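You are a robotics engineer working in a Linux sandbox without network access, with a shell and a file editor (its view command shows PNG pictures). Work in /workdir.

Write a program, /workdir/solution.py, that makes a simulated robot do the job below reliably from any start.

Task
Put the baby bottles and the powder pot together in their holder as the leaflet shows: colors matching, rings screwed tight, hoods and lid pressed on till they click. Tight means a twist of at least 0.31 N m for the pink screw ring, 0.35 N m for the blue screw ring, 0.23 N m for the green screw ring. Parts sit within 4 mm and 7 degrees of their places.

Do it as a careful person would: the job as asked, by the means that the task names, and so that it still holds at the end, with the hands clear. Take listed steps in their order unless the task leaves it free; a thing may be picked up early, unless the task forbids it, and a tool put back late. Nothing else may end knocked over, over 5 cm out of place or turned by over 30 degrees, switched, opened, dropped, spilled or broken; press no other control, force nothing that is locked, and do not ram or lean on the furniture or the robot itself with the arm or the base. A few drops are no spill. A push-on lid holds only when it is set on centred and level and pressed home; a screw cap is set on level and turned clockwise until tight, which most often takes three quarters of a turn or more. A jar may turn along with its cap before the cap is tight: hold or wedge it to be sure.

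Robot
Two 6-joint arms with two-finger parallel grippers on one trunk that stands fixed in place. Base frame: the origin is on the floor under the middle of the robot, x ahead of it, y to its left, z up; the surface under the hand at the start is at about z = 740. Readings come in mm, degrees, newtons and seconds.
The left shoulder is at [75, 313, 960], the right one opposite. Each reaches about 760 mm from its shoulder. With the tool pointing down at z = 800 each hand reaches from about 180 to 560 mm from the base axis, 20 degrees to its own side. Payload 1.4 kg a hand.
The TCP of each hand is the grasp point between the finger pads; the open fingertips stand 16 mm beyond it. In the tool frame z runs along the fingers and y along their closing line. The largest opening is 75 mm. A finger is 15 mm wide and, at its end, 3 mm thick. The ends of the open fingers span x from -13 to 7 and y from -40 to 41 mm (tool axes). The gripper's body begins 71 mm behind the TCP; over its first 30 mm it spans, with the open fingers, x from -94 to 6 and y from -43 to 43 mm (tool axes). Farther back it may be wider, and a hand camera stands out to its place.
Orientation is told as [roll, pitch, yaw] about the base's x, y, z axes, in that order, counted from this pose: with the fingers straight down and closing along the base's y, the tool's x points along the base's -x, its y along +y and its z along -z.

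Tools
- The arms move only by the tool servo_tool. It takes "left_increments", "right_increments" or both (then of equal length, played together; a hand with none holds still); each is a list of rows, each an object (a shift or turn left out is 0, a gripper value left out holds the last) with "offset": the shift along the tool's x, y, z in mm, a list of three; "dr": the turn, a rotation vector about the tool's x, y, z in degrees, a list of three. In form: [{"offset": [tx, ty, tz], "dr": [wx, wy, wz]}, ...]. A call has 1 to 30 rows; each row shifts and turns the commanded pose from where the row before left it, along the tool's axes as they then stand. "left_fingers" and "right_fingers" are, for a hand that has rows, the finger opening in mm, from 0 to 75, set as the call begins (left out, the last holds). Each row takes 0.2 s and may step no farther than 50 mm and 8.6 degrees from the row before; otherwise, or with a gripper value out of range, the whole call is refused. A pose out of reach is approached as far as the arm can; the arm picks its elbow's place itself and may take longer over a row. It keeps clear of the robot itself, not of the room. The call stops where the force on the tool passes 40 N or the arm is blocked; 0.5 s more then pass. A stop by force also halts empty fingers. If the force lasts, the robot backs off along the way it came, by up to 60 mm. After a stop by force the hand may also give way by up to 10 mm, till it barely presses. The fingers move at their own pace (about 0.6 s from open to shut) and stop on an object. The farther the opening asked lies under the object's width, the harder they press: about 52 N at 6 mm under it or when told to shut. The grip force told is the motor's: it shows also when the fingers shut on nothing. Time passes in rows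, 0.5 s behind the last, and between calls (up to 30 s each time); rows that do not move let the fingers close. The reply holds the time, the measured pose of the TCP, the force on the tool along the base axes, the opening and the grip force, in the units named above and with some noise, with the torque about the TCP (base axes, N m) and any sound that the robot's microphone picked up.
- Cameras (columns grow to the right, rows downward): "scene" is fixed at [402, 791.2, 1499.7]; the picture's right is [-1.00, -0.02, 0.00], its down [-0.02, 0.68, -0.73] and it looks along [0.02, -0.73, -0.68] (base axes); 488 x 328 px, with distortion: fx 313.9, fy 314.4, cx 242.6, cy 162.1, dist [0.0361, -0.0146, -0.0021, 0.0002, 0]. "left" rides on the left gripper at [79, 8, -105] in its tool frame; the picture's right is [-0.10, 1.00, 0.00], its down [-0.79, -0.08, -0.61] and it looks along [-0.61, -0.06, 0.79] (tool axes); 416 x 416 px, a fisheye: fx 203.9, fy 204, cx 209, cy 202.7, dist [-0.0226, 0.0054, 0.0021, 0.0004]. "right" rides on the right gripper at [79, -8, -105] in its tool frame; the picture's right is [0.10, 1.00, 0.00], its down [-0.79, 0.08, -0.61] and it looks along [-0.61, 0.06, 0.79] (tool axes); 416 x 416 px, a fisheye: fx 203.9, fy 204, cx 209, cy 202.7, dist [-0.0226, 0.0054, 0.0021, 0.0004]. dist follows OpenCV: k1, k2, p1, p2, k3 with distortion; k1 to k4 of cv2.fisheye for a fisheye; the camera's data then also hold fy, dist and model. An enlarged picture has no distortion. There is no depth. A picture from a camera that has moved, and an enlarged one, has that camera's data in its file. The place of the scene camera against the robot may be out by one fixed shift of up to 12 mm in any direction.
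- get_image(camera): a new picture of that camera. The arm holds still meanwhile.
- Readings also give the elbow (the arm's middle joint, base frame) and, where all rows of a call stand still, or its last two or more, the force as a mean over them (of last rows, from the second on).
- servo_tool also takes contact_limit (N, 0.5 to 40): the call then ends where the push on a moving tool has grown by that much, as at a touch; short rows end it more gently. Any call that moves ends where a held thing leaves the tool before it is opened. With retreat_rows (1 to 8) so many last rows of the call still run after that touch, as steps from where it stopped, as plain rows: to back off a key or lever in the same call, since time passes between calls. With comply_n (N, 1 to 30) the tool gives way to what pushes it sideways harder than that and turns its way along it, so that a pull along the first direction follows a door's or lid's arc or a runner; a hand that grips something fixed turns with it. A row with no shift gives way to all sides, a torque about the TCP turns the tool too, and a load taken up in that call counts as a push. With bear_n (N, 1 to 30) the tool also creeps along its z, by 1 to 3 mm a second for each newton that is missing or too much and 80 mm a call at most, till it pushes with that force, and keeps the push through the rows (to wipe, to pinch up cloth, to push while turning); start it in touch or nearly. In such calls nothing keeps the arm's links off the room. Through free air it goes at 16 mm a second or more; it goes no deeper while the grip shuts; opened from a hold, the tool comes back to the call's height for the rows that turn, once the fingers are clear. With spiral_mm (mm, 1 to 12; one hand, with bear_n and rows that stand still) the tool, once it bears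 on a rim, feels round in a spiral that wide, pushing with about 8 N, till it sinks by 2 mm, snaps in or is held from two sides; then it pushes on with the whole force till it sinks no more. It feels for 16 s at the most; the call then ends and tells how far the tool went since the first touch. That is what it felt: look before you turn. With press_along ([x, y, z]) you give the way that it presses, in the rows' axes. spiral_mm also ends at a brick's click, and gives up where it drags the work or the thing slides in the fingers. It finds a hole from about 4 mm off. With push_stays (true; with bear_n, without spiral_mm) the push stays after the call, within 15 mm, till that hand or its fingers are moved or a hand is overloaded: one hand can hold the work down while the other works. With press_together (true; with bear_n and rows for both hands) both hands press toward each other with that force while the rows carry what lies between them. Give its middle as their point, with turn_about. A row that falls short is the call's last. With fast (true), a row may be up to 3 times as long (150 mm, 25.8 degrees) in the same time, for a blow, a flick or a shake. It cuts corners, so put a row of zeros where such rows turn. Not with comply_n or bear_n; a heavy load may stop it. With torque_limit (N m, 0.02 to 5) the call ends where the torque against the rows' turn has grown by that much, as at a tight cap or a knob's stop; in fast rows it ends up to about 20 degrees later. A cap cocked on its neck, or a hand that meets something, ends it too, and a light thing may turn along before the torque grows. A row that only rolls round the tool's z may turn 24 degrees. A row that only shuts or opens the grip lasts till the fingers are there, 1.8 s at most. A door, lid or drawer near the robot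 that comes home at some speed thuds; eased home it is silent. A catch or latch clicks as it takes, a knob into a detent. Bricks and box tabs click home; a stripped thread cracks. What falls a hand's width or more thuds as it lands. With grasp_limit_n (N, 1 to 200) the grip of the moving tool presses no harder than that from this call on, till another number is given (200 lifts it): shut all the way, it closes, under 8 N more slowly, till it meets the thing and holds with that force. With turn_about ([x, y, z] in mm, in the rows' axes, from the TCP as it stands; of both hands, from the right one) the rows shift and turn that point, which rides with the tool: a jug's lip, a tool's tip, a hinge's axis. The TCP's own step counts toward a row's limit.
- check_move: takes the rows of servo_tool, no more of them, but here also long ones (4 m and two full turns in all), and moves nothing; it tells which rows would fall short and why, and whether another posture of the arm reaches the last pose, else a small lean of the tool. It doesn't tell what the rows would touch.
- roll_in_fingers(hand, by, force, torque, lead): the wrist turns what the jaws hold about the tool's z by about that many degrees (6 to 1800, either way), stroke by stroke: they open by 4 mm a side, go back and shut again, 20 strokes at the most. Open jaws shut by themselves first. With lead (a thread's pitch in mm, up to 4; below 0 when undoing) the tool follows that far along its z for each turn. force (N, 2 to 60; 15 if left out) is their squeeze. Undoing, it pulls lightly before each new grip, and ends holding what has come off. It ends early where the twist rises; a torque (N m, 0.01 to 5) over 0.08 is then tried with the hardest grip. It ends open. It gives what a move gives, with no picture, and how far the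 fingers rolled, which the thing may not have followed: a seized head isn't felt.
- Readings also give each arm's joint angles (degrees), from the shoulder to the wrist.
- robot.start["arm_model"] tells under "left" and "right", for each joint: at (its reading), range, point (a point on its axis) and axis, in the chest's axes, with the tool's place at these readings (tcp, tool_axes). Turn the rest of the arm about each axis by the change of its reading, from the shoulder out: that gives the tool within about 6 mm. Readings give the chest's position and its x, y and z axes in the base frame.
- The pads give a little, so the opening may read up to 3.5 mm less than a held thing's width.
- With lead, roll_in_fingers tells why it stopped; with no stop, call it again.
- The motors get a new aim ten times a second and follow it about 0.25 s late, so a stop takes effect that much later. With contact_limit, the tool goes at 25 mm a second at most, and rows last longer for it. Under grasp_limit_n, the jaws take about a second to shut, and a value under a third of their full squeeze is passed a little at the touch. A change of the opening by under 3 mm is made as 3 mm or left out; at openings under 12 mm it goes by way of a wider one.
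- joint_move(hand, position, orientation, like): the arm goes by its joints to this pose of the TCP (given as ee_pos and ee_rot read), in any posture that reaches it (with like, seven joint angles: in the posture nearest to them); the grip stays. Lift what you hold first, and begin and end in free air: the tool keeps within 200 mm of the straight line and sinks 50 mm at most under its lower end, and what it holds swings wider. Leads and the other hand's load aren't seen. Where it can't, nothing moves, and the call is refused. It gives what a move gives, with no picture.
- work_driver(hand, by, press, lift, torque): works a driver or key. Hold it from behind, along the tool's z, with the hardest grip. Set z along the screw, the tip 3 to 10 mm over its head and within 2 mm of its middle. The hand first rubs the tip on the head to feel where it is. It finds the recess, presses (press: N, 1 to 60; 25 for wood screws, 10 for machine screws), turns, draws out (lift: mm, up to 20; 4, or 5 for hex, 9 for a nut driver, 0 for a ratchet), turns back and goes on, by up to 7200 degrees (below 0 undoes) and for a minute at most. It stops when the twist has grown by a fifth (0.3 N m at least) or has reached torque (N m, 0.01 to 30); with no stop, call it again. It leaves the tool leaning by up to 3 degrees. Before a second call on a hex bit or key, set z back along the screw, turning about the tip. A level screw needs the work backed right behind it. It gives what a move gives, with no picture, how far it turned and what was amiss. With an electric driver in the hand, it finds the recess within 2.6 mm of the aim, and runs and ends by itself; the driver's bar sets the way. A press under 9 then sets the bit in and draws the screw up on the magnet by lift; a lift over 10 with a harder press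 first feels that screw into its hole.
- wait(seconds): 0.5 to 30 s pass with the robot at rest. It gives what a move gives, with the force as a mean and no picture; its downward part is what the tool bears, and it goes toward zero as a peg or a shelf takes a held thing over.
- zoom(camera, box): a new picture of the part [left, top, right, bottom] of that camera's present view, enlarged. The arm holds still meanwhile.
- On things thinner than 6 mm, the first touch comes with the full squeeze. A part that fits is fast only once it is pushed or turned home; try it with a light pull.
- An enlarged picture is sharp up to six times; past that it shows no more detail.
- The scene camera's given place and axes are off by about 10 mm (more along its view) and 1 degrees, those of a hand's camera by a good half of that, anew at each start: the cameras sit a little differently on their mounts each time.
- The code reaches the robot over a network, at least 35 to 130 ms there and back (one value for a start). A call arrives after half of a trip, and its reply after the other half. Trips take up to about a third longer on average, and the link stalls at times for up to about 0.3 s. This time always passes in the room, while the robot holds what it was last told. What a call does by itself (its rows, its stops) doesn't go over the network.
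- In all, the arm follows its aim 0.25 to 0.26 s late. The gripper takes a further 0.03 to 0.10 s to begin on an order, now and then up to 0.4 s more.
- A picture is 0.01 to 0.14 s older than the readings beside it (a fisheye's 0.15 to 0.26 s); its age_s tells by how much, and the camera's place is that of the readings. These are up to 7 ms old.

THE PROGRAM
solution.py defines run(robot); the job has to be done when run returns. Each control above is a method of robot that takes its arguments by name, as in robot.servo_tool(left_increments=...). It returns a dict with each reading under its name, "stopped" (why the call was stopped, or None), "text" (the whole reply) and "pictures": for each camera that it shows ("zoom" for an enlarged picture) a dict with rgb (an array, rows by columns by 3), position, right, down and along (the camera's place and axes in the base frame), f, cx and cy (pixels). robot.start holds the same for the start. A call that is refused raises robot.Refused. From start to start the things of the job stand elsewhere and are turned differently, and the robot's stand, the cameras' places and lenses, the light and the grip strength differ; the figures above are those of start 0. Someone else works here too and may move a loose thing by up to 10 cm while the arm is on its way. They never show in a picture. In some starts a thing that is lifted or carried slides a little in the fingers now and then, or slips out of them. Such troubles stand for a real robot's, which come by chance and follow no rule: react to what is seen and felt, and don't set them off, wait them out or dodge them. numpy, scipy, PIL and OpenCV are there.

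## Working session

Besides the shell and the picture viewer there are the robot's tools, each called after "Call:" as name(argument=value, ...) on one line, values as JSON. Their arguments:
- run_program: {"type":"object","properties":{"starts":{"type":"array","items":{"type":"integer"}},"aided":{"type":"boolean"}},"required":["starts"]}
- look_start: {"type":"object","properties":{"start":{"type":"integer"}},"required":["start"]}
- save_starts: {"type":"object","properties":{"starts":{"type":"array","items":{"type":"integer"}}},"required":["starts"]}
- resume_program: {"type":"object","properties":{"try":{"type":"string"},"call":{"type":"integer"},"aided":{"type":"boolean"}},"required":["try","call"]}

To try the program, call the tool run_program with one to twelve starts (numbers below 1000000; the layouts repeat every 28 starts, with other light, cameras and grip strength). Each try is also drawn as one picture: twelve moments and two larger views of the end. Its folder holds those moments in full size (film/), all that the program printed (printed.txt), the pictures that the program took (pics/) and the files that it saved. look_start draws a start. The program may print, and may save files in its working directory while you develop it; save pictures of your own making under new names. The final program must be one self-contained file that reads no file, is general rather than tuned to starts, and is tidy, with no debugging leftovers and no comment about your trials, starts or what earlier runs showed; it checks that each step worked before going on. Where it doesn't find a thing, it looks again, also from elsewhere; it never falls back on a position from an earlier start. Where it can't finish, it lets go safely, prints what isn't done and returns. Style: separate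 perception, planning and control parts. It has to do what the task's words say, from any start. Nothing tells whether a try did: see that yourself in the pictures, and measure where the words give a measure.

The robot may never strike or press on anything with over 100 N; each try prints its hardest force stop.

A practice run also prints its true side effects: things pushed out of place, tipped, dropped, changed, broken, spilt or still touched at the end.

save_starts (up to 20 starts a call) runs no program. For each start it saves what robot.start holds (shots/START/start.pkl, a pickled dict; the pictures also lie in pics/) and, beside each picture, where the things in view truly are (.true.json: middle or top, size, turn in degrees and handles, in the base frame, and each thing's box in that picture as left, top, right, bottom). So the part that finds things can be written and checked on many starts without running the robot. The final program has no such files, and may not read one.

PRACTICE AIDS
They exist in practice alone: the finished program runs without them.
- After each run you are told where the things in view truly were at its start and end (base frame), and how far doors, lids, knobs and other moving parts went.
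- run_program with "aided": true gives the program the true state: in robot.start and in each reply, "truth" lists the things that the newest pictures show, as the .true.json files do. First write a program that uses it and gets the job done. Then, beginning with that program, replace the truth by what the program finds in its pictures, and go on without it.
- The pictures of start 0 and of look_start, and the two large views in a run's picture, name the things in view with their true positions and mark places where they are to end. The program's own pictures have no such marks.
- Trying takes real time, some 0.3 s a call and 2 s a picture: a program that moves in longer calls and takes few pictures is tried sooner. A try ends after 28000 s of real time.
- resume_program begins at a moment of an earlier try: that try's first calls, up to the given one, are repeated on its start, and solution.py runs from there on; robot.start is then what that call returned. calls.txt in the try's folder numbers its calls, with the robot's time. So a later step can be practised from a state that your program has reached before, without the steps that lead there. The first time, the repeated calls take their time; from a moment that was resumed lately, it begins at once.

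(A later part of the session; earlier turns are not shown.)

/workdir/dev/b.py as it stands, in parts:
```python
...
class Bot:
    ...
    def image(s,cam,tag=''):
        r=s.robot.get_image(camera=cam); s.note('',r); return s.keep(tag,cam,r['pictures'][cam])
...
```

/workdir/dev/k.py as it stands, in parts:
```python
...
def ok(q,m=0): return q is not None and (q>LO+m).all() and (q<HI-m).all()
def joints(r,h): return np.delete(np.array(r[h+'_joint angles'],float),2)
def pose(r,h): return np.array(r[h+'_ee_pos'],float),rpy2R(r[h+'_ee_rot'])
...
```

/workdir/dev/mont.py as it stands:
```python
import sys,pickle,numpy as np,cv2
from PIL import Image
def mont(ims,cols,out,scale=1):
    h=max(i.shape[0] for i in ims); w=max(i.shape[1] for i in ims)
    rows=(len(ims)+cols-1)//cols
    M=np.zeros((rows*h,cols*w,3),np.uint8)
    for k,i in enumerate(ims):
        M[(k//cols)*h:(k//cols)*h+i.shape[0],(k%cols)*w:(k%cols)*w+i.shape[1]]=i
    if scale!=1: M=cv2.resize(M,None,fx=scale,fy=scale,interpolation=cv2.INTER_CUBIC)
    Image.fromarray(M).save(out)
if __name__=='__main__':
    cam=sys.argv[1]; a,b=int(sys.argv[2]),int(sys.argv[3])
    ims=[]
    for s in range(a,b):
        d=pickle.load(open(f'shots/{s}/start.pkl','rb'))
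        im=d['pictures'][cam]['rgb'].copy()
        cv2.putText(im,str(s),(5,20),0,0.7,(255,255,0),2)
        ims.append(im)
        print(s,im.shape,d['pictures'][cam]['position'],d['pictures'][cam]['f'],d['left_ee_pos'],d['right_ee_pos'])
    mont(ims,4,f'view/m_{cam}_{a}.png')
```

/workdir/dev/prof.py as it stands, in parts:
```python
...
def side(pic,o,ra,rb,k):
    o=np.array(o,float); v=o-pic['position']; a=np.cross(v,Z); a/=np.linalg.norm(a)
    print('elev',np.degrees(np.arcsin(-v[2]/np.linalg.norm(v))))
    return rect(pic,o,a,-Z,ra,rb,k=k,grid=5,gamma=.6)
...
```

View /workdir/view/a.png

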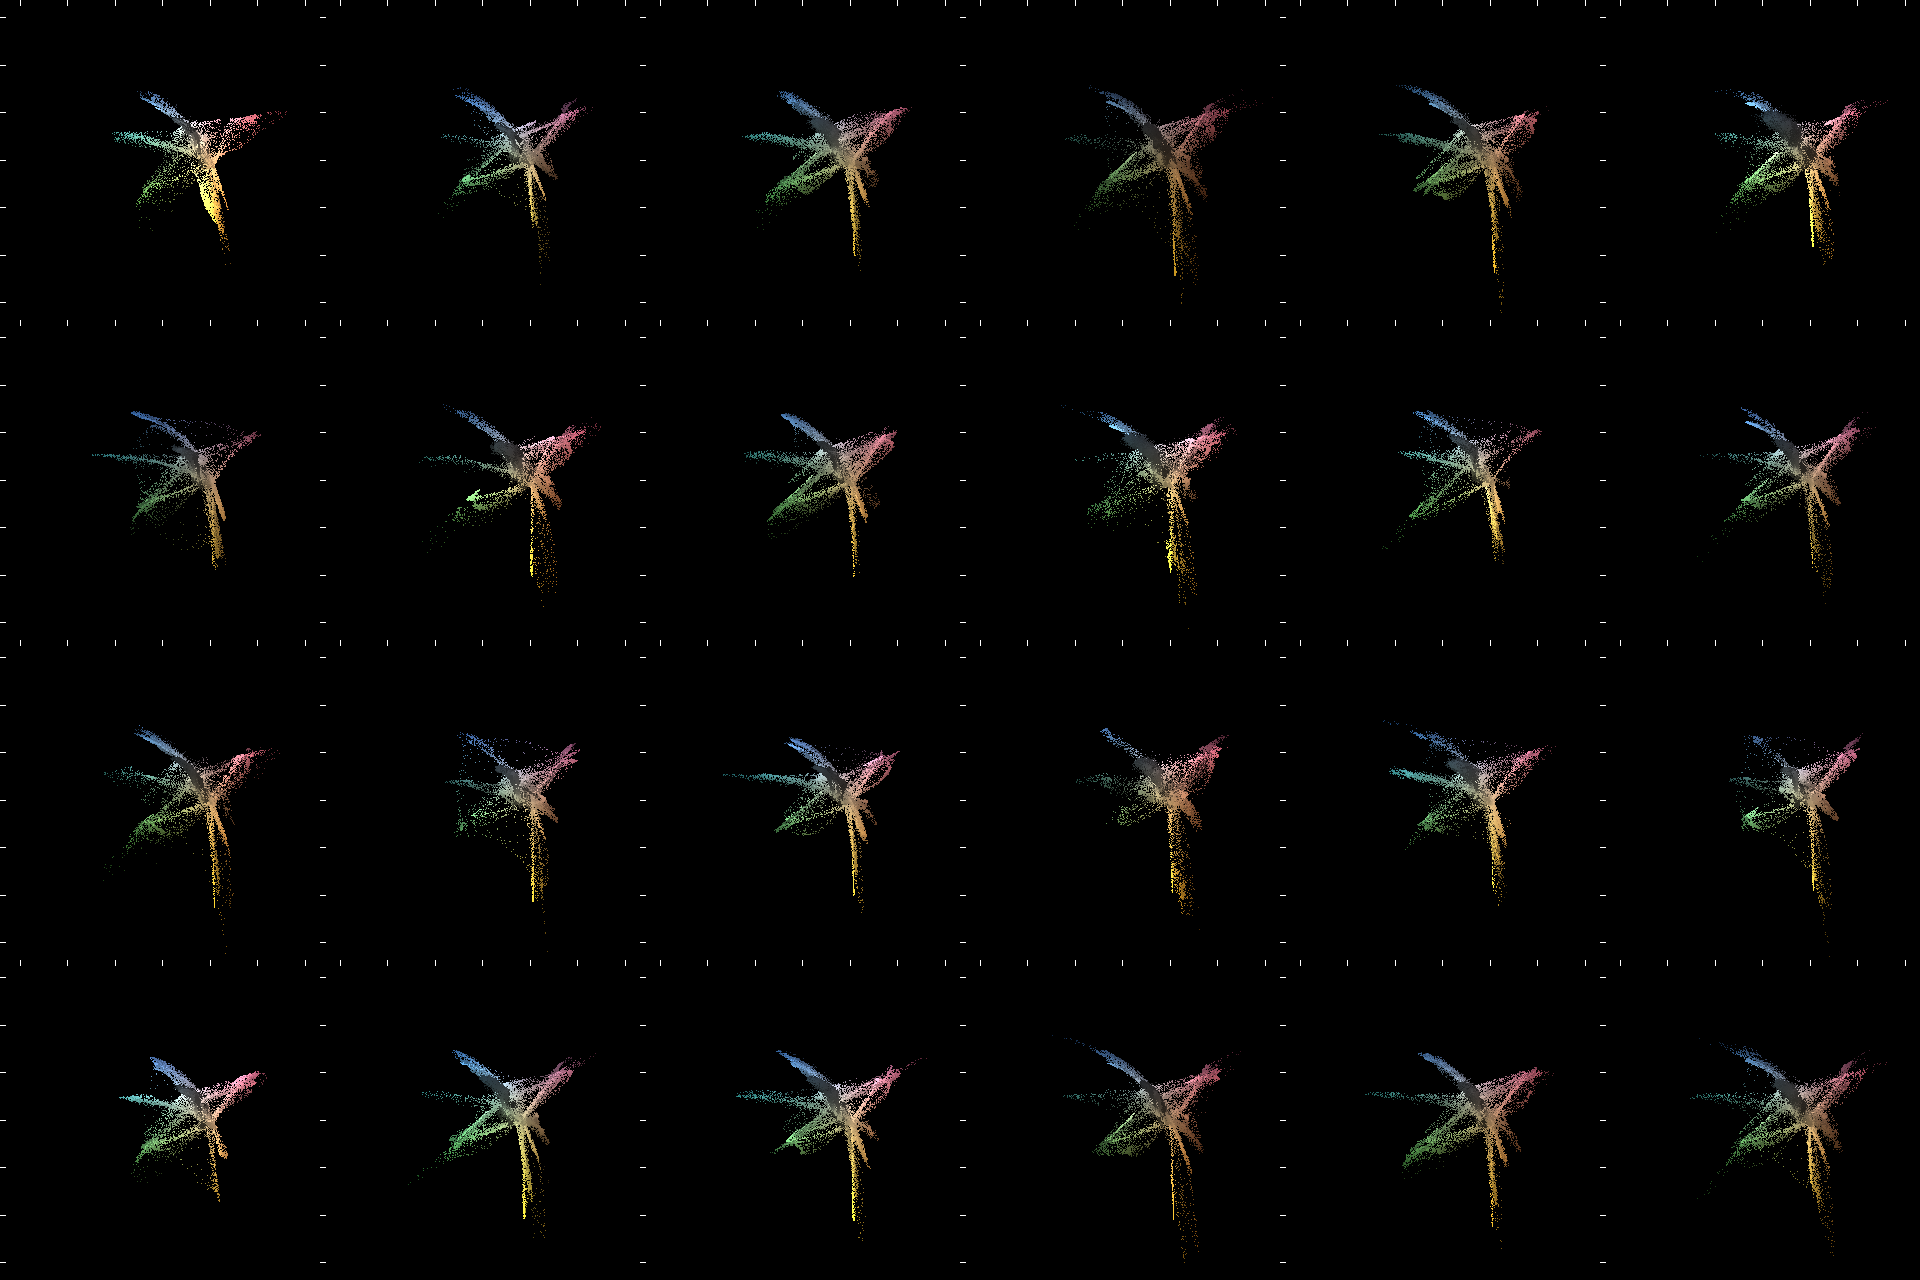

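View /workdir/view/b.png

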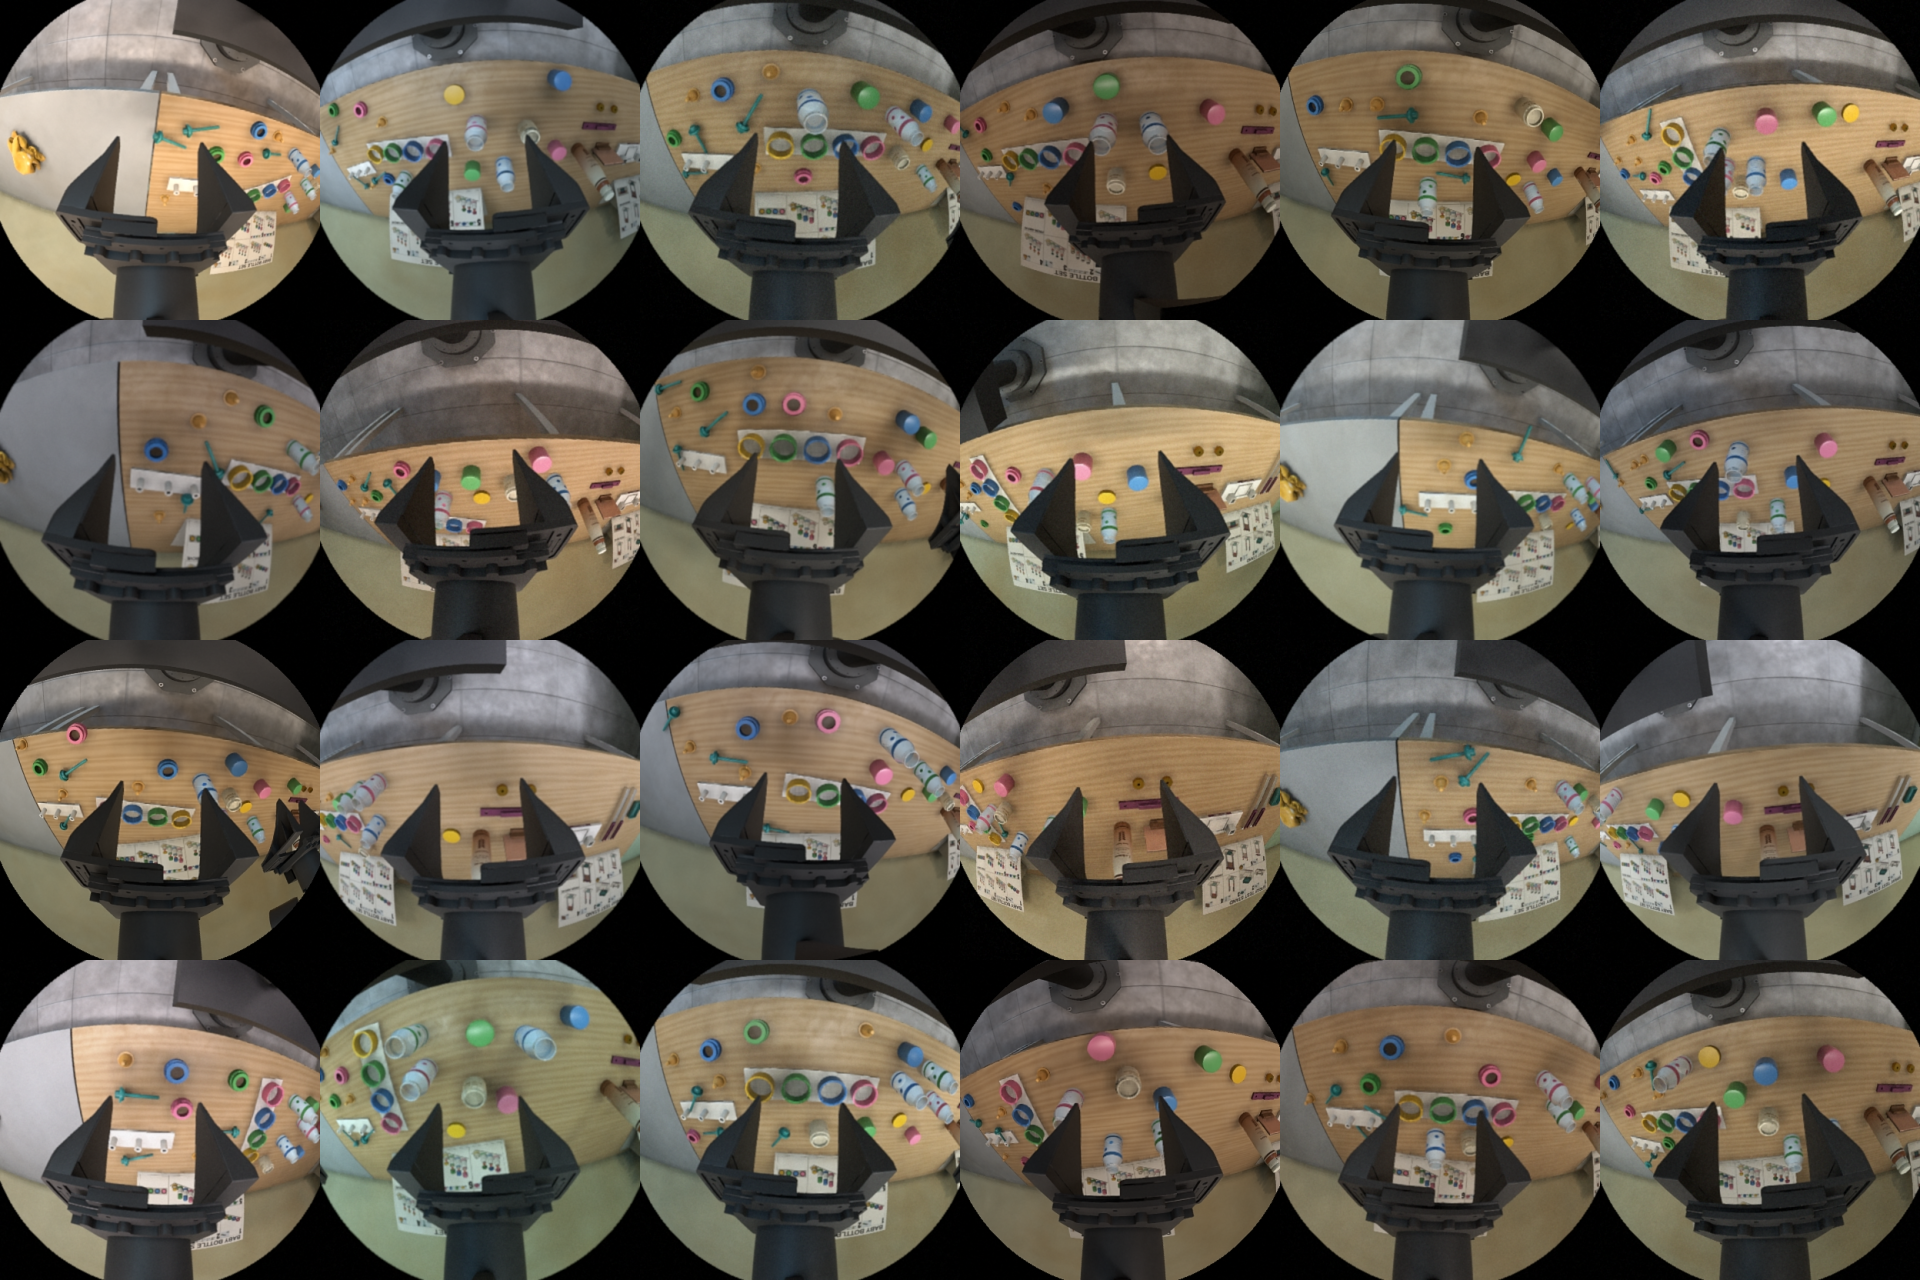

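```bash
mkdir -p /workdir/src; cd /workdir/src; cat > a_geometry.py <<'E'
"""Assembles a baby bottle set in its holder with two soft-jointed arms.

Sections: geometry, models, perception, planning, control and the job itself.
Lengths are in mm, angles in degrees, poses are 4 x 4 matrices in the base frame.
"""
import itertools
from dataclasses import dataclass, field

import cv2
import numpy as np
from scipy import ndimage
from scipy.spatial.transform import Rotation

# =============================================================================
# Geometry
# =============================================================================

X, Y, Z = np.eye(3)
TABLE = 740.0
SIDE = {"left": 1, "right": -1}
DOWN = np.diag([-1.0, 1.0, -1.0])

UPPER_ARM = 264.0
FOREARM = np.array([245.0, 0.0, 60.0])
WRIST_LINK = 74.0
WRIST_TO_TCP = np.array([44.0, 0.0, 166.3])
JOINT_MIN = np.array([-148.0, -88.0, 14.0, -88.0, 2.0, -118.0])
JOINT_MAX = np.array([173.0, 118.0, 175.0, 88.0, 178.0, 118.0])


def unit(v):
    v = np.asarray(v, float)
    return v / np.maximum(np.linalg.norm(v, axis=-1, keepdims=True), 1e-12)


def length(v):
    return np.linalg.norm(v, axis=-1)


def wrap(angle):
    return (angle + 180.0) % 360.0 - 180.0


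def heading(v):
    return np.degrees(np.arctan2(v[..., 1], v[..., 0]))


def direction(angle):
    a = np.radians(angle)
    return np.stack([np.cos(a), np.sin(a), 0.0 * a], -1)


def angle_between(a, b):
    return np.degrees(np.arccos(np.clip(np.sum(unit(a) * unit(b), -1), -1, 1)))


def flat(v):
    return np.asarray(v, float) * [1.0, 1.0, 0.0]


def ramp(x, low, high):
    return np.clip((x - low) / (high - low), 0.0, 1.0)


def about(axis, angle):
    """Rotations about the coordinate axis 0, 1 or 2; the angle may be an array."""
    a = np.radians(np.asarray(angle, float))
    i, j = (axis + 1) % 3, (axis + 2) % 3
    m = np.zeros(a.shape + (3, 3))
    m[..., axis, axis] = 1.0
    m[..., i, i] = m[..., j, j] = np.cos(a)
    m[..., j, i] = np.sin(a)
    m[..., i, j] = -np.sin(a)
    return m


def turn(vector):
    return Rotation.from_rotvec(vector, degrees=True).as_matrix()


def turn_vector(matrix):
    return Rotation.from_matrix(matrix).as_rotvec(degrees=True)


def align(a, b):
    """The smallest rotation that takes direction a to direction b."""
    axis = np.cross(a, b)
    if length(axis) < 1e-9:
        axis = np.cross(a, [0.6, 0.8, 0.0])
    return turn(unit(axis) * angle_between(a, b))


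def pose(position=(0.0, 0.0, 0.0), rotation=np.eye(3)):
    position, rotation = np.asarray(position, float), np.asarray(rotation, float)
    t = np.zeros(np.broadcast_shapes(position.shape[:-1], rotation.shape[:-2]) + (4, 4))
    t[..., :3, :3], t[..., :3, 3], t[..., 3, 3] = rotation, position, 1.0
    return t


def rotated(rotation, v):
    return np.einsum("...ij,...j->...i", rotation, v)


def inverse(t):
    back = np.swapaxes(t[..., :3, :3], -1, -2)
    return pose(-rotated(back, t[..., :3, 3]), back)


def apply(t, points):
    """One point or a list of points, moved by one pose or by each of several."""
    points = np.asarray(points, float)
    moved = points @ np.swapaxes(t[..., :3, :3], -1, -2)
    return moved + (t[..., :3, 3] if points.ndim == 1 else t[..., None, :3, 3])


def shifted(t, offset):
    return pose(t[..., :3, 3] + offset, t[..., :3, :3])


def turned(t, rotation, centre):
    return pose(centre + rotated(rotation, t[..., :3, 3] - centre), rotation @ t[..., :3, :3])


def blend(a, b, share):
    """Poses on the straight way from a to b."""
    share = np.asarray(share, float)[..., None]
    swing = turn_vector(a[:3, :3].T @ b[:3, :3])
    return pose(a[:3, 3] + share * (b[:3, 3] - a[:3, 3]), a[:3, :3] @ turn(share * swing))


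def tool_rotation(yaw, lean):
    """Fingers closing level; a positive lean swings them away from the camera's side."""
    return about(2, yaw) @ about(1, -np.asarray(lean, float)) @ DOWN


def arm_base(hand):
    return np.array([60.0, 300.0 * SIDE[hand], 960.0])


def arm_chain(hand, q):
    """Tool pose, joint origins and joint axes for one or many sets of joint angles."""
    s, q = SIDE[hand], np.asarray(q, float)
    r1 = about(2, -s * q[..., 0])
    r2 = r1 @ about(1, q[..., 1])
    r3 = r2 @ about(1, q[..., 2] - 90)
    r4 = r3 @ about(1, q[..., 3] - 90)
    r5 = r4 @ about(0, s * (q[..., 4] - 90))
    tool = r5 @ about(2, s * q[..., 5]) @ DOWN
    shoulder = arm_base(hand) + 20.0 * r1[..., 0]
    elbow = shoulder + UPPER_ARM * r2[..., 2]
    knuckle = elbow + r3 @ FOREARM
    wrist = knuckle - WRIST_LINK * r4[..., 2]
    origins = np.stack([arm_base(hand) + 0 * wrist, shoulder, elbow, knuckle, wrist, wrist], -2)
    pitch = r1[..., 1]
    axes = np.stack([-s * r1[..., 2], pitch, pitch, pitch, s * r4[..., 0], s * r5[..., 2]], -2)
    return pose(wrist + tool @ WRIST_TO_TCP, tool), origins, axes


def forward(hand, q):
    return arm_chain(hand, q)[0]


def inverse_kinematics(hand, t):
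    """Joint angles for one or many tool poses; NaN where the arm is too short."""
    s, r = SIDE[hand], t[..., :3, :3]
    wrist = t[..., :3, 3] - r @ WRIST_TO_TCP - arm_base(hand)
    azimuth = heading(wrist)
    local = about(2, -azimuth) @ r
    pitch = np.degrees(np.arctan2(local[..., 0, 2], local[..., 2, 2])) % 360
    swing = np.degrees(np.arcsin(np.clip(local[..., 1, 2], -1, 1)))
    roll = heading((about(0, -swing) @ about(1, 180 - pitch) @ local @ DOWN)[..., 0])
    out = length(wrist[..., :2]) - 20.0 - WRIST_LINK * np.sin(np.radians(pitch))
    up = wrist[..., 2] - WRIST_LINK * np.cos(np.radians(pitch))
    fore = length(FOREARM)
    cosine = (out ** 2 + up ** 2 - UPPER_ARM ** 2 - fore ** 2) / (2 * UPPER_ARM * fore)
    bend = np.arccos(np.where(np.abs(cosine) <= 1, cosine, np.nan))
    q2 = np.degrees(np.arctan2(out, up) - np.arctan2(fore * np.sin(bend), UPPER_ARM + fore * cosine))
    q3 = np.degrees(bend + np.arctan2(FOREARM[2], FOREARM[0]))
    return np.stack([-s * azimuth, q2, q3, pitch - q2 - q3, 90 + s * swing, s * roll], -1)


def joint_room(q):
    """Degrees left to the nearest joint limit; negative where the pose is out of reach."""
    return np.nan_to_num(np.minimum(q - JOINT_MIN, JOINT_MAX - q).min(-1), nan=-99.0)


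def jacobian(hand, q, point=None):
    """Shift of a point on the tool and turn of the tool, per degree of each joint."""
    tool, origins, axes = arm_chain(hand, q)
    point = tool[:3, 3] if point is None else point
    return np.vstack([np.radians(1.0) * np.cross(axes, point - origins).T, axes.T])


def gravity_load(hand, q):
    """Rough torque in N m that the arm's own weight puts on each joint."""
    tool, origins, axes = arm_chain(hand, q)
    o = np.moveaxis(origins, -2, 0)
    masses = [((o[1] + o[2]) / 2, 1.4), ((o[2] + o[3]) / 2, 1.0), (o[3], 0.45), (o[4], 0.4),
              (apply(tool, [-44.0, 0.0, -100.0]), 0.8)]
    load = np.zeros(np.shape(q))
    for link, (centre, mass) in enumerate(masses, 2):
        moment = np.cross(centre[..., None, :] - origins, -9.81e-3 * mass * Z)
        load[..., :link] += np.sum(moment * axes, -1)[..., :link]
    return load
E
cat > b_models.py <<'E'


# =============================================================================
# Models of the parts and of the gripper
# =============================================================================

class Shape:
    """A body of revolution. Its profile runs (radius, height) from the bottom, round the outside.

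    painted lists the profile's segments that bear the part's colour (all, if left out).
    """

    def __init__(self, profile, painted=None, centre=None):
        self.profile = np.array(profile, float)
        self.start, self.end = self.profile[:-1], self.profile[1:]
        step = unit(self.end - self.start)
        self.normal = np.c_[step[:, 1], -step[:, 0]]
        count = len(self.start)
        self.painted = np.isin(np.arange(count), range(count) if painted is None else painted)
        self.radius, self.height = self.profile.max(0)
        self.centre = np.array([0.0, 0.0, self.height / 2 if centre is None else centre])

    def hit(self, eye, rays):
        """For each ray from the eye: its multiple at the first hit (inf if none) and the segment."""
        (r0, z0), (r1, z1) = self.start.T, self.end.T
        level = z0 == z1
        slope = (r1 - r0) / np.where(level, 1.0, z1 - z0)
        rise = np.where(np.abs(rays[:, 2:]) < 1e-9, 1e-9, rays[:, 2:])
        at_eye = r0 + slope * (eye[2] - z0)
        a = np.sum(rays[:, :2] ** 2, 1)[:, None] - (slope * rise) ** 2
        b = (rays[:, :2] @ eye[:2])[:, None] - slope * rise * at_eye
        c = eye[:2] @ eye[:2] - at_eye ** 2
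        root = np.sqrt(np.where(b * b - a * c >= 0, b * b - a * c, np.nan))
        a = np.where(np.abs(a) < 1e-12, 1e-12, a)
        t = np.stack([(-b - root) / a, (-b + root) / a])
        z = eye[2] + t * rise
        t = np.where((t > 0) & ((z - z0) * (z - z1) <= 0), t, np.inf).min(0)
        plane = (z0 - eye[2]) / rise
        r = np.hypot(eye[0] + plane * rays[:, :1], eye[1] + plane * rays[:, 1:2])
        t = np.where(level, np.where((plane > 0) & ((r - r0) * (r - r1) <= 0), plane, np.inf), t)
        return t.min(1), t.argmin(1)

    def edges(self, eye, spacing):
        """Points and tangents of the rims and outlines that may show from the eye."""
        points, tangents = [], []
        for i in range(1, len(self.start)):
            r, z = self.profile[i]
            before, after = self.normal[i - 1], self.normal[i]
            ring = direction(np.linspace(0, 360, int(np.clip(6.3 * r / spacing, 8, 90)), endpoint=False))
            rim = r * ring + z * Z
            sight = eye - rim
            faces = [n[0] * np.sum(ring * sight, 1) + n[1] * sight[:, 2] > 0 for n in (before, after)]
            marked = before @ after < 0.75 or self.painted[i - 1] != self.painted[i]
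            shows = (faces[0] != faces[1]) | (faces[0] & marked)
            points.append(rim[shows])
            tangents.append(np.cross(Z, ring[shows]))
        for a, b, n in zip(self.start, self.end, self.normal):
            if n[0] < 0.05:
                continue
            cosine = (n[0] * a[0] + n[1] * (a[1] - eye[2])) / (n[0] * max(length(eye[:2]), 1e-6))
            count = int(min(length(b - a) / spacing, 30))
            if abs(cosine) < 1 and count:
                r, z = (a + np.outer((np.arange(count) + 0.5) / count, b - a)).T
                for sign in (-1, 1):
                    out = direction(heading(eye) + sign * np.degrees(np.arccos(cosine)))
                    points.append(np.outer(r, out) + np.outer(z, Z))
                    tangents.append(np.tile(unit((b - a)[0] * out + (b - a)[1] * Z), (count, 1)))
        return np.vstack(points), np.vstack(tangents)


SHAPES = {
    "bottle": Shape([(0, 0), (24.2, 0), (25.6, 1.5), (25.6, 11.5), (25.8, 18.5), (25.6, 70.2), (25.8, 81.5),
                     (25.6, 84), (17.6, 98), (17.6, 112), (15.6, 112), (15.6, 98), (0, 98)],
                    painted=[3, 5], centre=80),
    "pot": Shape([(0, 0), (24.5, 0), (26, 1.5), (26, 52), (21.8, 52), (21.8, 61), (18.6, 61), (18.6, 52),
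                  (0, 52)], centre=50),
    "vent": Shape([(0, 0), (3.6, 0), (3.6, 81), (10.5, 81), (14.3, 84), (14.3, 87), (17.5, 87), (17.5, 90),
                   (9, 90), (9, 100), (0, 100)], centre=88),
    "teat": Shape([(0, 0), (17.5, 0), (17.5, 2.5), (13.4, 2.5), (13.4, 12), (12.4, 15.7), (10, 19.5), (7, 23),
                   (5.5, 27), (5.1, 28.5), (5.6, 31.5), (3.5, 36), (0, 36)], centre=8),
    "ring": Shape([(19, 0), (26, 0), (26, 13.3), (21.9, 13.3), (21.9, 21.5), (14.3, 21.5), (14.3, 17.5),
                   (19, 17.5), (19, 0)], centre=15),
    "hood": Shape([(0, 0), (26, 0), (26, 43), (24, 45), (0, 45)], centre=30),
    "lid": Shape([(0, 0), (26, 0), (26, 11), (25, 12), (0, 12)]),
    "well": Shape([(27, 0), (31.5, 0), (31.5, 26), (29.8, 26), (27, 23.5), (27, 0)], centre=20),
}
PLATE = 8.0
WELL_PITCH = 80.0
WELL_ORDER = ("pink", "blue", "green", "yellow")
E
cat > c_vision.py <<'E'


# =============================================================================
# Perception: pictures, colours and the fitting of shapes
# =============================================================================

# Hue and its tolerance, and the saturations between which a colour sets in. They are measured in
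# log-chroma about grey, after the table's wood has been brought to its usual tint.
WOOD_TINT = np.array([0.19, -0.30])
COLOURS = {"pink": (12, 32, 0.15, 0.32), "blue": (138, 20, 0.2, 0.4), "teal": (183, 18, 0.2, 0.42),
           "green": (234, 26, 0.17, 0.38), "yellow": (281, 14, 0.5, 0.8), "amber": (296, 14, 0.46, 0.62)}


def log_chroma(rgb):
    logs = np.log(rgb + 4.0)
    return np.stack([logs[..., 0] - logs[..., 1], logs[..., 2] - logs[..., 1]], -1)


def sample(image, pixels):
    pixels = np.asarray(pixels, np.float32)
    rows = pixels.reshape(len(pixels), -1, 2)
    values = cv2.remap(image, rows[..., 0], rows[..., 1], cv2.INTER_LINEAR, borderMode=cv2.BORDER_REPLICATE)
    return values.reshape(pixels.shape[:-1] + image.shape[2:])


class Lens:
    def __init__(self, data):
        self.focal = np.array([data["f"], data.get("fy", data["f"])], float)
        self.middle = np.array([data["cx"], data["cy"]], float)
        self.fisheye = data.get("model") == "fisheye"
        self.dist = np.array(data["dist"][:4], float) if self.fisheye else np.zeros(4)
        self.size = np.array(data["rgb"].shape[1::-1], float)

    def bent(self, angle):
        return angle * (1 + np.polyval(self.dist[::-1], angle ** 2) * angle ** 2)

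    def project(self, v):
        if self.fisheye:
            plane = unit(v[..., :2]) * self.bent(np.arctan2(length(v[..., :2]), v[..., 2]))[..., None]
        else:
            plane = v[..., :2] / np.maximum(v[..., 2:], 1e-3)
        return plane * self.focal + self.middle

    def rays(self, pixels):
        plane = (np.asarray(pixels, float) - self.middle) / self.focal
        if not self.fisheye:
            return unit(np.concatenate([plane, np.ones_like(plane[..., :1])], -1))
        angle = seen = length(plane)[..., None]
        for _ in range(4):
            angle = angle + seen - self.bent(angle)
        return np.concatenate([unit(plane) * np.sin(angle), np.cos(angle)], -1)

    def covers(self, pixels, margin=3.0):
        inside = np.all((pixels >= margin) & (pixels <= self.size - 1 - margin), -1)
        return inside & (length(pixels - self.middle) < 222 - margin) if self.fisheye else inside


class Picture:
    """A picture with its lens, its colour maps and the pose of the camera that took it."""

    def __init__(self, data, camera, tint):
        self.lens, self.camera, self.tint = Lens(data), camera, tint
        self.rgb = cv2.GaussianBlur(data["rgb"].astype(np.float32), (0, 0), 0.7)
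        self.blockers = []
        self.maps = {}

    def pixels(self, points):
        return self.lens.project(apply(inverse(self.camera), points))

    def rays(self, pixels):
        return self.lens.rays(pixels) @ self.camera[:3, :3].T

    def on_level(self, pixels, z):
        rays, eye = self.rays(pixels), self.camera[:3, 3]
        return eye + rays * ((z - eye[2]) / np.minimum(rays[..., 2:], -1e-3))

    def colour(self, name):
        """How much each pixel looks like the colour, from 0 to 1."""
        if name not in self.maps:
            chroma = log_chroma(self.rgb) - self.tint + WOOD_TINT
            strength, light = length(chroma), self.rgb.max(-1)
            if name == "wood":
                match = ramp(length(chroma - WOOD_TINT), 0.15, 0.08)
            elif name == "cream":
                match = ramp(length(chroma - 0.4 * WOOD_TINT), 0.17, 0.08) * ramp(light, 55, 75)
            elif name == "white":
                match = ramp(strength, 0.22, 0.12) * ramp(light, 65, 90)
            else:
                hue, spread, low, high = COLOURS[name]
                match = ramp(np.abs(wrap(heading(chroma) - hue)), 1.4 * spread, 0.7 * spread)
                match = match * ramp(strength, low, high) * ramp(light, 25, 45)
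            self.maps[name] = match.astype(np.float32)
        return self.maps[name]

    def hidden(self, points, others=()):
        """Which points lie behind the gripper or behind one of the given (shape, pose) pairs."""
        covered = np.zeros(len(points), bool)
        for body, place in list(self.blockers) + list(others):
            local = inverse(place)
            eye = apply(local, self.camera[:3, 3])
            covered |= body.hit(eye, apply(local, points) - eye)[0] < 1.0
        return covered


@dataclass
class Outline:
    """Edge points of a shape as a picture should show them."""
    points: np.ndarray
    pixels: np.ndarray
    normals: np.ndarray
    coloured: np.ndarray
    share: float


@dataclass
class Fit:
    pose: np.ndarray
    quality: float
    share: float
    information: np.ndarray


def outline(picture, shape, place, others=()):
    """The visible edges; the normal of a colour edge points away from the colour."""
    eye = apply(inverse(place), picture.camera[:3, 3])
    pixel = length(eye - shape.centre) / picture.lens.focal[0]
    points, tangents = shape.edges(eye, max(2.5 * pixel, 1.6))
    world = apply(place, points)
    pixels = picture.pixels(world)
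    along = unit(picture.pixels(apply(place, points + 0.1 * tangents)) - pixels)
    normals = along[:, ::-1] * [1, -1]
    sight = points - eye
    reach, _ = shape.hit(eye, sight * (1 - 1.0 / length(sight))[:, None])
    paint, face = [], []
    for sign in (-1, 1):
        t, segment = shape.hit(eye, picture.rays(pixels + 1.6 * sign * normals) @ place[:3, :3])
        paint.append(np.isfinite(t) & shape.painted[segment])
        face.append(np.where(np.isfinite(t), segment, -1))
    normals[paint[1] & ~paint[0]] *= -1
    own = (reach > 1) & (face[0] != face[1])
    shown = own & picture.lens.covers(pixels)
    shown[shown] = ~picture.hidden(world[shown], others)
    return Outline(points[shown], pixels[shown], normals[shown], (paint[0] != paint[1])[shown],
                   shown.sum() / max(own.sum(), 1))


def best_shift(picture, colour, edge, reach):
    """The shift in the picture that best lays the colour edges on the colour's borders."""
    pixels, normals = edge.pixels[edge.coloured], edge.normals[edge.coloured]
    pick = slice(None, None, len(pixels) // 80 + 1)
    pixels, normals, match = pixels[pick], normals[pick], picture.colour(colour)
    step = max(1.0, reach / 14)
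    line = np.arange(-reach, reach + 0.01, step)
    shifts = np.stack(np.meshgrid(line, line), -1).reshape(-1, 1, 2)
    gap = max(1.5, step) * normals
    score = np.mean(sample(match, shifts + pixels - gap) - sample(match, shifts + pixels + gap), 1)
    return shifts[np.argmax(score - 0.05 * length(shifts[:, 0]) / reach), 0]


def find_edges(picture, colour, edge, reach):
    """For each model point: how far along its normal the picture's edge lies, and how clear it is."""
    offsets = np.arange(-np.ceil(reach) - 2.5, np.ceil(reach) + 2.6, 0.5)
    line = edge.pixels[:, None] + offsets[:, None] * edge.normals[:, None]
    rgb, match = sample(picture.rgb, line), sample(picture.colour(colour), line)
    change = length(np.log((rgb[:, 6:-4] + 15) / (rgb[:, 4:-6] + 15)))
    border = np.clip(match[:, :-10] - match[:, 10:], 0, 1)
    offsets = offsets[5:-5]
    gate = np.where(edge.coloured[:, None], 0.15 + border, 1.0)
    score = np.sqrt(change) * gate * np.exp(-0.5 * (offsets / (1.2 * reach)) ** 2)
    score[:, 1:-1] *= (change[:, 1:-1] >= change[:, :-2]) & (change[:, 1:-1] >= change[:, 2:])
    best = score[:, 1:-1].argmax(1) + 1
    rows = np.arange(len(best))
    before, peak, after = (change[rows, best + k] for k in (-1, 0, 1))
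    fine = np.clip(0.5 * (before - after) / np.minimum(before - 2 * peak + after, -1e-6), -1, 1)
    clear = ramp(peak, 0.015, 0.06) * (score[rows, best] > 0)
    return offsets[best] + 0.5 * fine, clear * np.where(edge.coloured, 0.2 + 0.8 * ramp(border[rows, best], 0, 0.5), 0.5)


def fit_shape(picture, shape, colour, place, search=8.0, spread=(10.0, 10.0, 10.0), tilt=0.0, others=()):
    """Fits a shape's pose to the picture's edges, from a guess that is off by up to search mm.

    spread (per base axis, or a covariance) and tilt tell how far the shape may shift and lean.
    """
    spread = np.asarray(spread, float)
    prior = np.zeros((5, 5))
    prior[:3, :3] = np.linalg.inv(np.diag(spread ** 2) if spread.ndim == 1 else spread)
    prior[3:, 3:] = np.eye(2) / max(tilt, 1e-3) ** 2
    centre = apply(place, shape.centre)
    pixel = length(centre - picture.camera[:3, 3]) / picture.lens.focal[0]
    edge = outline(picture, shape, place, others)
    if len(edge.points) < 12:
        return Fit(place, 0.0, 0.0, np.zeros((3, 3)))
    state = np.zeros(5)
    if search > 2.5 * pixel and edge.coloured.sum() >= 8:
        at = picture.pixels(centre)
        wanted = picture.rays(at + best_shift(picture, colour, edge, search / pixel))
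        across = np.eye(3) - np.outer(wanted, wanted)
        state[:3] = np.linalg.solve(across / 0.05 + prior[:3, :3], across @ (picture.camera[:3, 3] - centre) / 0.05)
    widest = max(3.0, min(search, 3.5) / pixel)
    for reach in np.geomspace(widest, 2.0, 5):
        now = turned(shifted(place, state[:3]), turn(place[:3, :2] @ state[3:]), centre + state[:3])
        edge = outline(picture, shape, now, others)
        if len(edge.points) < 12:
            return Fit(place, 0.0, 0.0, np.zeros((3, 3)))
        offset, clear = find_edges(picture, colour, edge, reach)
        world = apply(now, edge.points)
        slope = np.stack([np.sum((picture.pixels(world + 0.1 * a) - edge.pixels) * edge.normals, 1) / 0.1
                          for a in np.eye(3)], 1)
        swing = np.radians(1.0) * np.cross(world - centre - state[:3], slope) @ place[:3, :2]
        slope, step = np.c_[slope, swing], np.zeros(5)
        for width in (reach, 0.6 * reach, 0.4 * reach, 0.4 * reach):
            miss = offset - slope @ step
            weight = clear / (1 + (miss / width) ** 2) ** 2 * min(1.0, 60.0 / len(clear)) / 0.5 ** 2
            normal = slope.T @ (weight[:, None] * slope)
            step = np.linalg.solve(normal + prior, slope.T @ (weight * offset) - prior @ state)
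        state += step
    now = turned(shifted(place, state[:3]), turn(place[:3, :2] @ state[3:]), centre + state[:3])
    close = np.abs(offset - slope @ step) < max(0.8, 0.4 / pixel)
    judged = edge.coloured if edge.coloured.sum() >= 8 else np.ones(len(close), bool)
    return Fit(now, float(np.mean((clear * close)[judged])), edge.share, normal[:3, :3])
E
cat > /workdir/dev/lib.py <<'E'
import glob,pickle,sys,json,time
for f in sorted(glob.glob('/workdir/src/[a-y]_*.py')): exec(compile(open(f).read(),f,'exec'))
np.set_printoptions(precision=2,suppress=True,linewidth=200)
from mont import mont
from PIL import Image
def campose(d): 
    M=np.c_[d['right'],d['down'],d['along']]; u,_,v=np.linalg.svd(M); return pose(d['position'],u@v)
def tint_of(rgb):
    f=cv2.GaussianBlur(rgb.astype(np.float32),(0,0),1); c=log_chroma(f)
    m=(c[...,0]>0.08)&(c[...,0]<0.45)&(c[...,1]<-0.15)&(c[...,1]>-.7)&(f.mean(2)>70)
    return np.median(c[m],axis=0)
def truth_parts(T):
    out=[]
    for t in T:
        n=t['name']; p=np.array(t['centre']); col=n.split()[0]; p0=np.array([p[0],p[1],t['foot_top_z'][0]])
        if 'holder' in n:
            for i,c in enumerate(WELL_ORDER): out.append(('well',c,pose(p0+direction(t['yaw'])*(i-1.5)*WELL_PITCH+PLATE*Z)))
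        elif 'baby' in n: out.append(('bottle',col,pose(p0)))
        elif 'ring' in n: out.append(('ring',col,pose(p0)))
        elif 'hood' in n: out.append(('hood',col,pose(p0)))
        elif 'teat' in n: out.append(('teat','amber',pose(p0)))
        elif 'pot' in n: out.append(('pot','cream',pose(p0)))
    return out
def draw(pic,items,k=2,img=None):
    im=cv2.resize(np.clip(pic.rgb,0,255).astype(np.uint8),None,fx=k,fy=k,interpolation=cv2.INTER_CUBIC) if img is None else img
    for sh,pl,txt in items:
        e=outline(pic,SHAPES[sh] if isinstance(sh,str) else sh,pl)
        for p,c in zip(e.pixels,e.coloured):
            x,y=(p+.5)*k-.5; cv2.circle(im,(int(round(x*8)),int(round(y*8))),6,(255,0,0) if c else (0,255,255),-1,cv2.LINE_AA,3)
        if len(e.pixels): cv2.putText(im,txt,tuple((e.pixels.min(0)*k).astype(int)),0,0.4,(255,255,0))
    return im
def things(s):
    seen={}
    for c in ('scene','left','right'):
        for t in json.load(open(f'/workdir/shots/{s%28}/pics/000_{c}.true.json'))['things']:
            seen[(t['name'],tuple(t['centre']))]=t
    return list(seen.values())
def readq(r,h): return np.delete(np.array(r[h+'_joint angles'],float),2)
def readT(r,h): return pose(r[h+'_ee_pos'],Rotation.from_euler('xyz',r[h+'_ee_rot'],degrees=True).as_matrix()@DOWN)
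E
cd ../dev; cat > t2.py <<'E'
from lib import *
def load(run,n):
    d=json.load(open(f'../runs/{run}/pics/{n:03d}_zoom.json')); d={k:np.array(v) if isinstance(v,list) else v for k,v in d.items()}; d['rgb']=np.array(Image.open(f'../runs/{run}/pics/{n:03d}_zoom.png').convert('RGB')); return d
ims=[]
P=truth_parts(things(1))
tint=tint_of(load('004_start1',7)['rgb'])
for n in (6,7,8):
    d=load('004_start1',n); pic=Picture(d,shifted(campose(d),[0,0,-14]),tint); it=[]
    for i,(k,c,pl) in enumerate(P):
        t0=time.time()
        f=fit_shape(pic,SHAPES[k],c,pl,search=10,spread=(5,5,5),others=[(SHAPES[a],b) for j,(a,_,b) in enumerate(P) if j!=i])
        if f.share>.2: it.append((k,f.pose,'%.2f'%f.quality)); print(k,c,f.quality,f.share,f.pose[:3,3]-pl[:3,3],time.time()-t0)
    pic.rgb=255*(pic.rgb/255)**.7
    ims.append(draw(pic,it))
mont(ims,2,'../view/a.png')
E
python3 t2.py
```

```text
well pink 0.7018868327140808 0.43548387096774194 [-1.35  0.01  3.1 ] 0.04465913772583008
well blue 0.6557614207267761 0.9320388349514563 [-6.42  8.29  6.17] 0.04669952392578125
well green 0.7171261310577393 0.9253246753246753 [-5.24  7.34  5.46] 0.047794342041015625
well yellow 0.7501827478408813 0.9188311688311688 [-4.25  6.78  4.97] 0.04710721969604492
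bottle pink 0.7333334684371948 0.2471264367816092 [-2.53 -0.95  1.51] 0.03383374214172363
teat amber 0.7028591632843018 0.6280487804878049 [ 0.45 -2.05  0.47] 0.04472756385803223
bottle green 0.760585367679596 0.9564393939393939 [-2.05  1.74  4.62] 0.04945874214172363
teat amber 0.4402341842651367 1.0 [ 0.99 -0.52  4.25] 0.030982494354248047
ring blue 0.8570544123649597 0.7687687687687688 [0.02 0.5  3.97] 0.034438133239746094
well yellow 0.807692289352417 0.4805194805194805 [-1.98  2.37  3.28] 0.04398226737976074
teat amber 0.7863577008247375 1.0 [ 0.56 -2.28  0.22] 0.044730186462402344
teat amber 0.44149696826934814 1.0 [ 0.39 -1.62  1.51] 0.028553247451782227
ring pink 0.8985507488250732 1.0 [-3.42  5.44  2.47] 0.048011064529418945
ring green 0.054925739765167236 0.5522388059701493 [ 0.13  0.05 -0.04] 0.04744553565979004
well pink 0.7257773876190186 0.5194805194805194 [-4.54  4.6   4.96] 0.046698570251464844
well blue 0.7757502794265747 0.3737704918032787 [-0.9   1.12  3.38] 0.03918600082397461
bottle pink 0.8441528081893921 1.0 [-2.21  0.56  1.85] 0.05074596405029297
bottle blue 0.7336974740028381 0.8680688336520076 [-0.09  0.43  3.13] 0.05107593536376953
bottle green 0.8450545072555542 0.38443935926773454 [ 0.7  -1.66  3.17] 0.052848100662231445
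pot cream 0.6240296363830566 0.9836448598130841 [ 0.45 -0.9   1.57] 0.05596041679382324
ring blue 0.9540450572967529 0.22 [-2.02 -4.4   2.62] 0.022396326065063477
```

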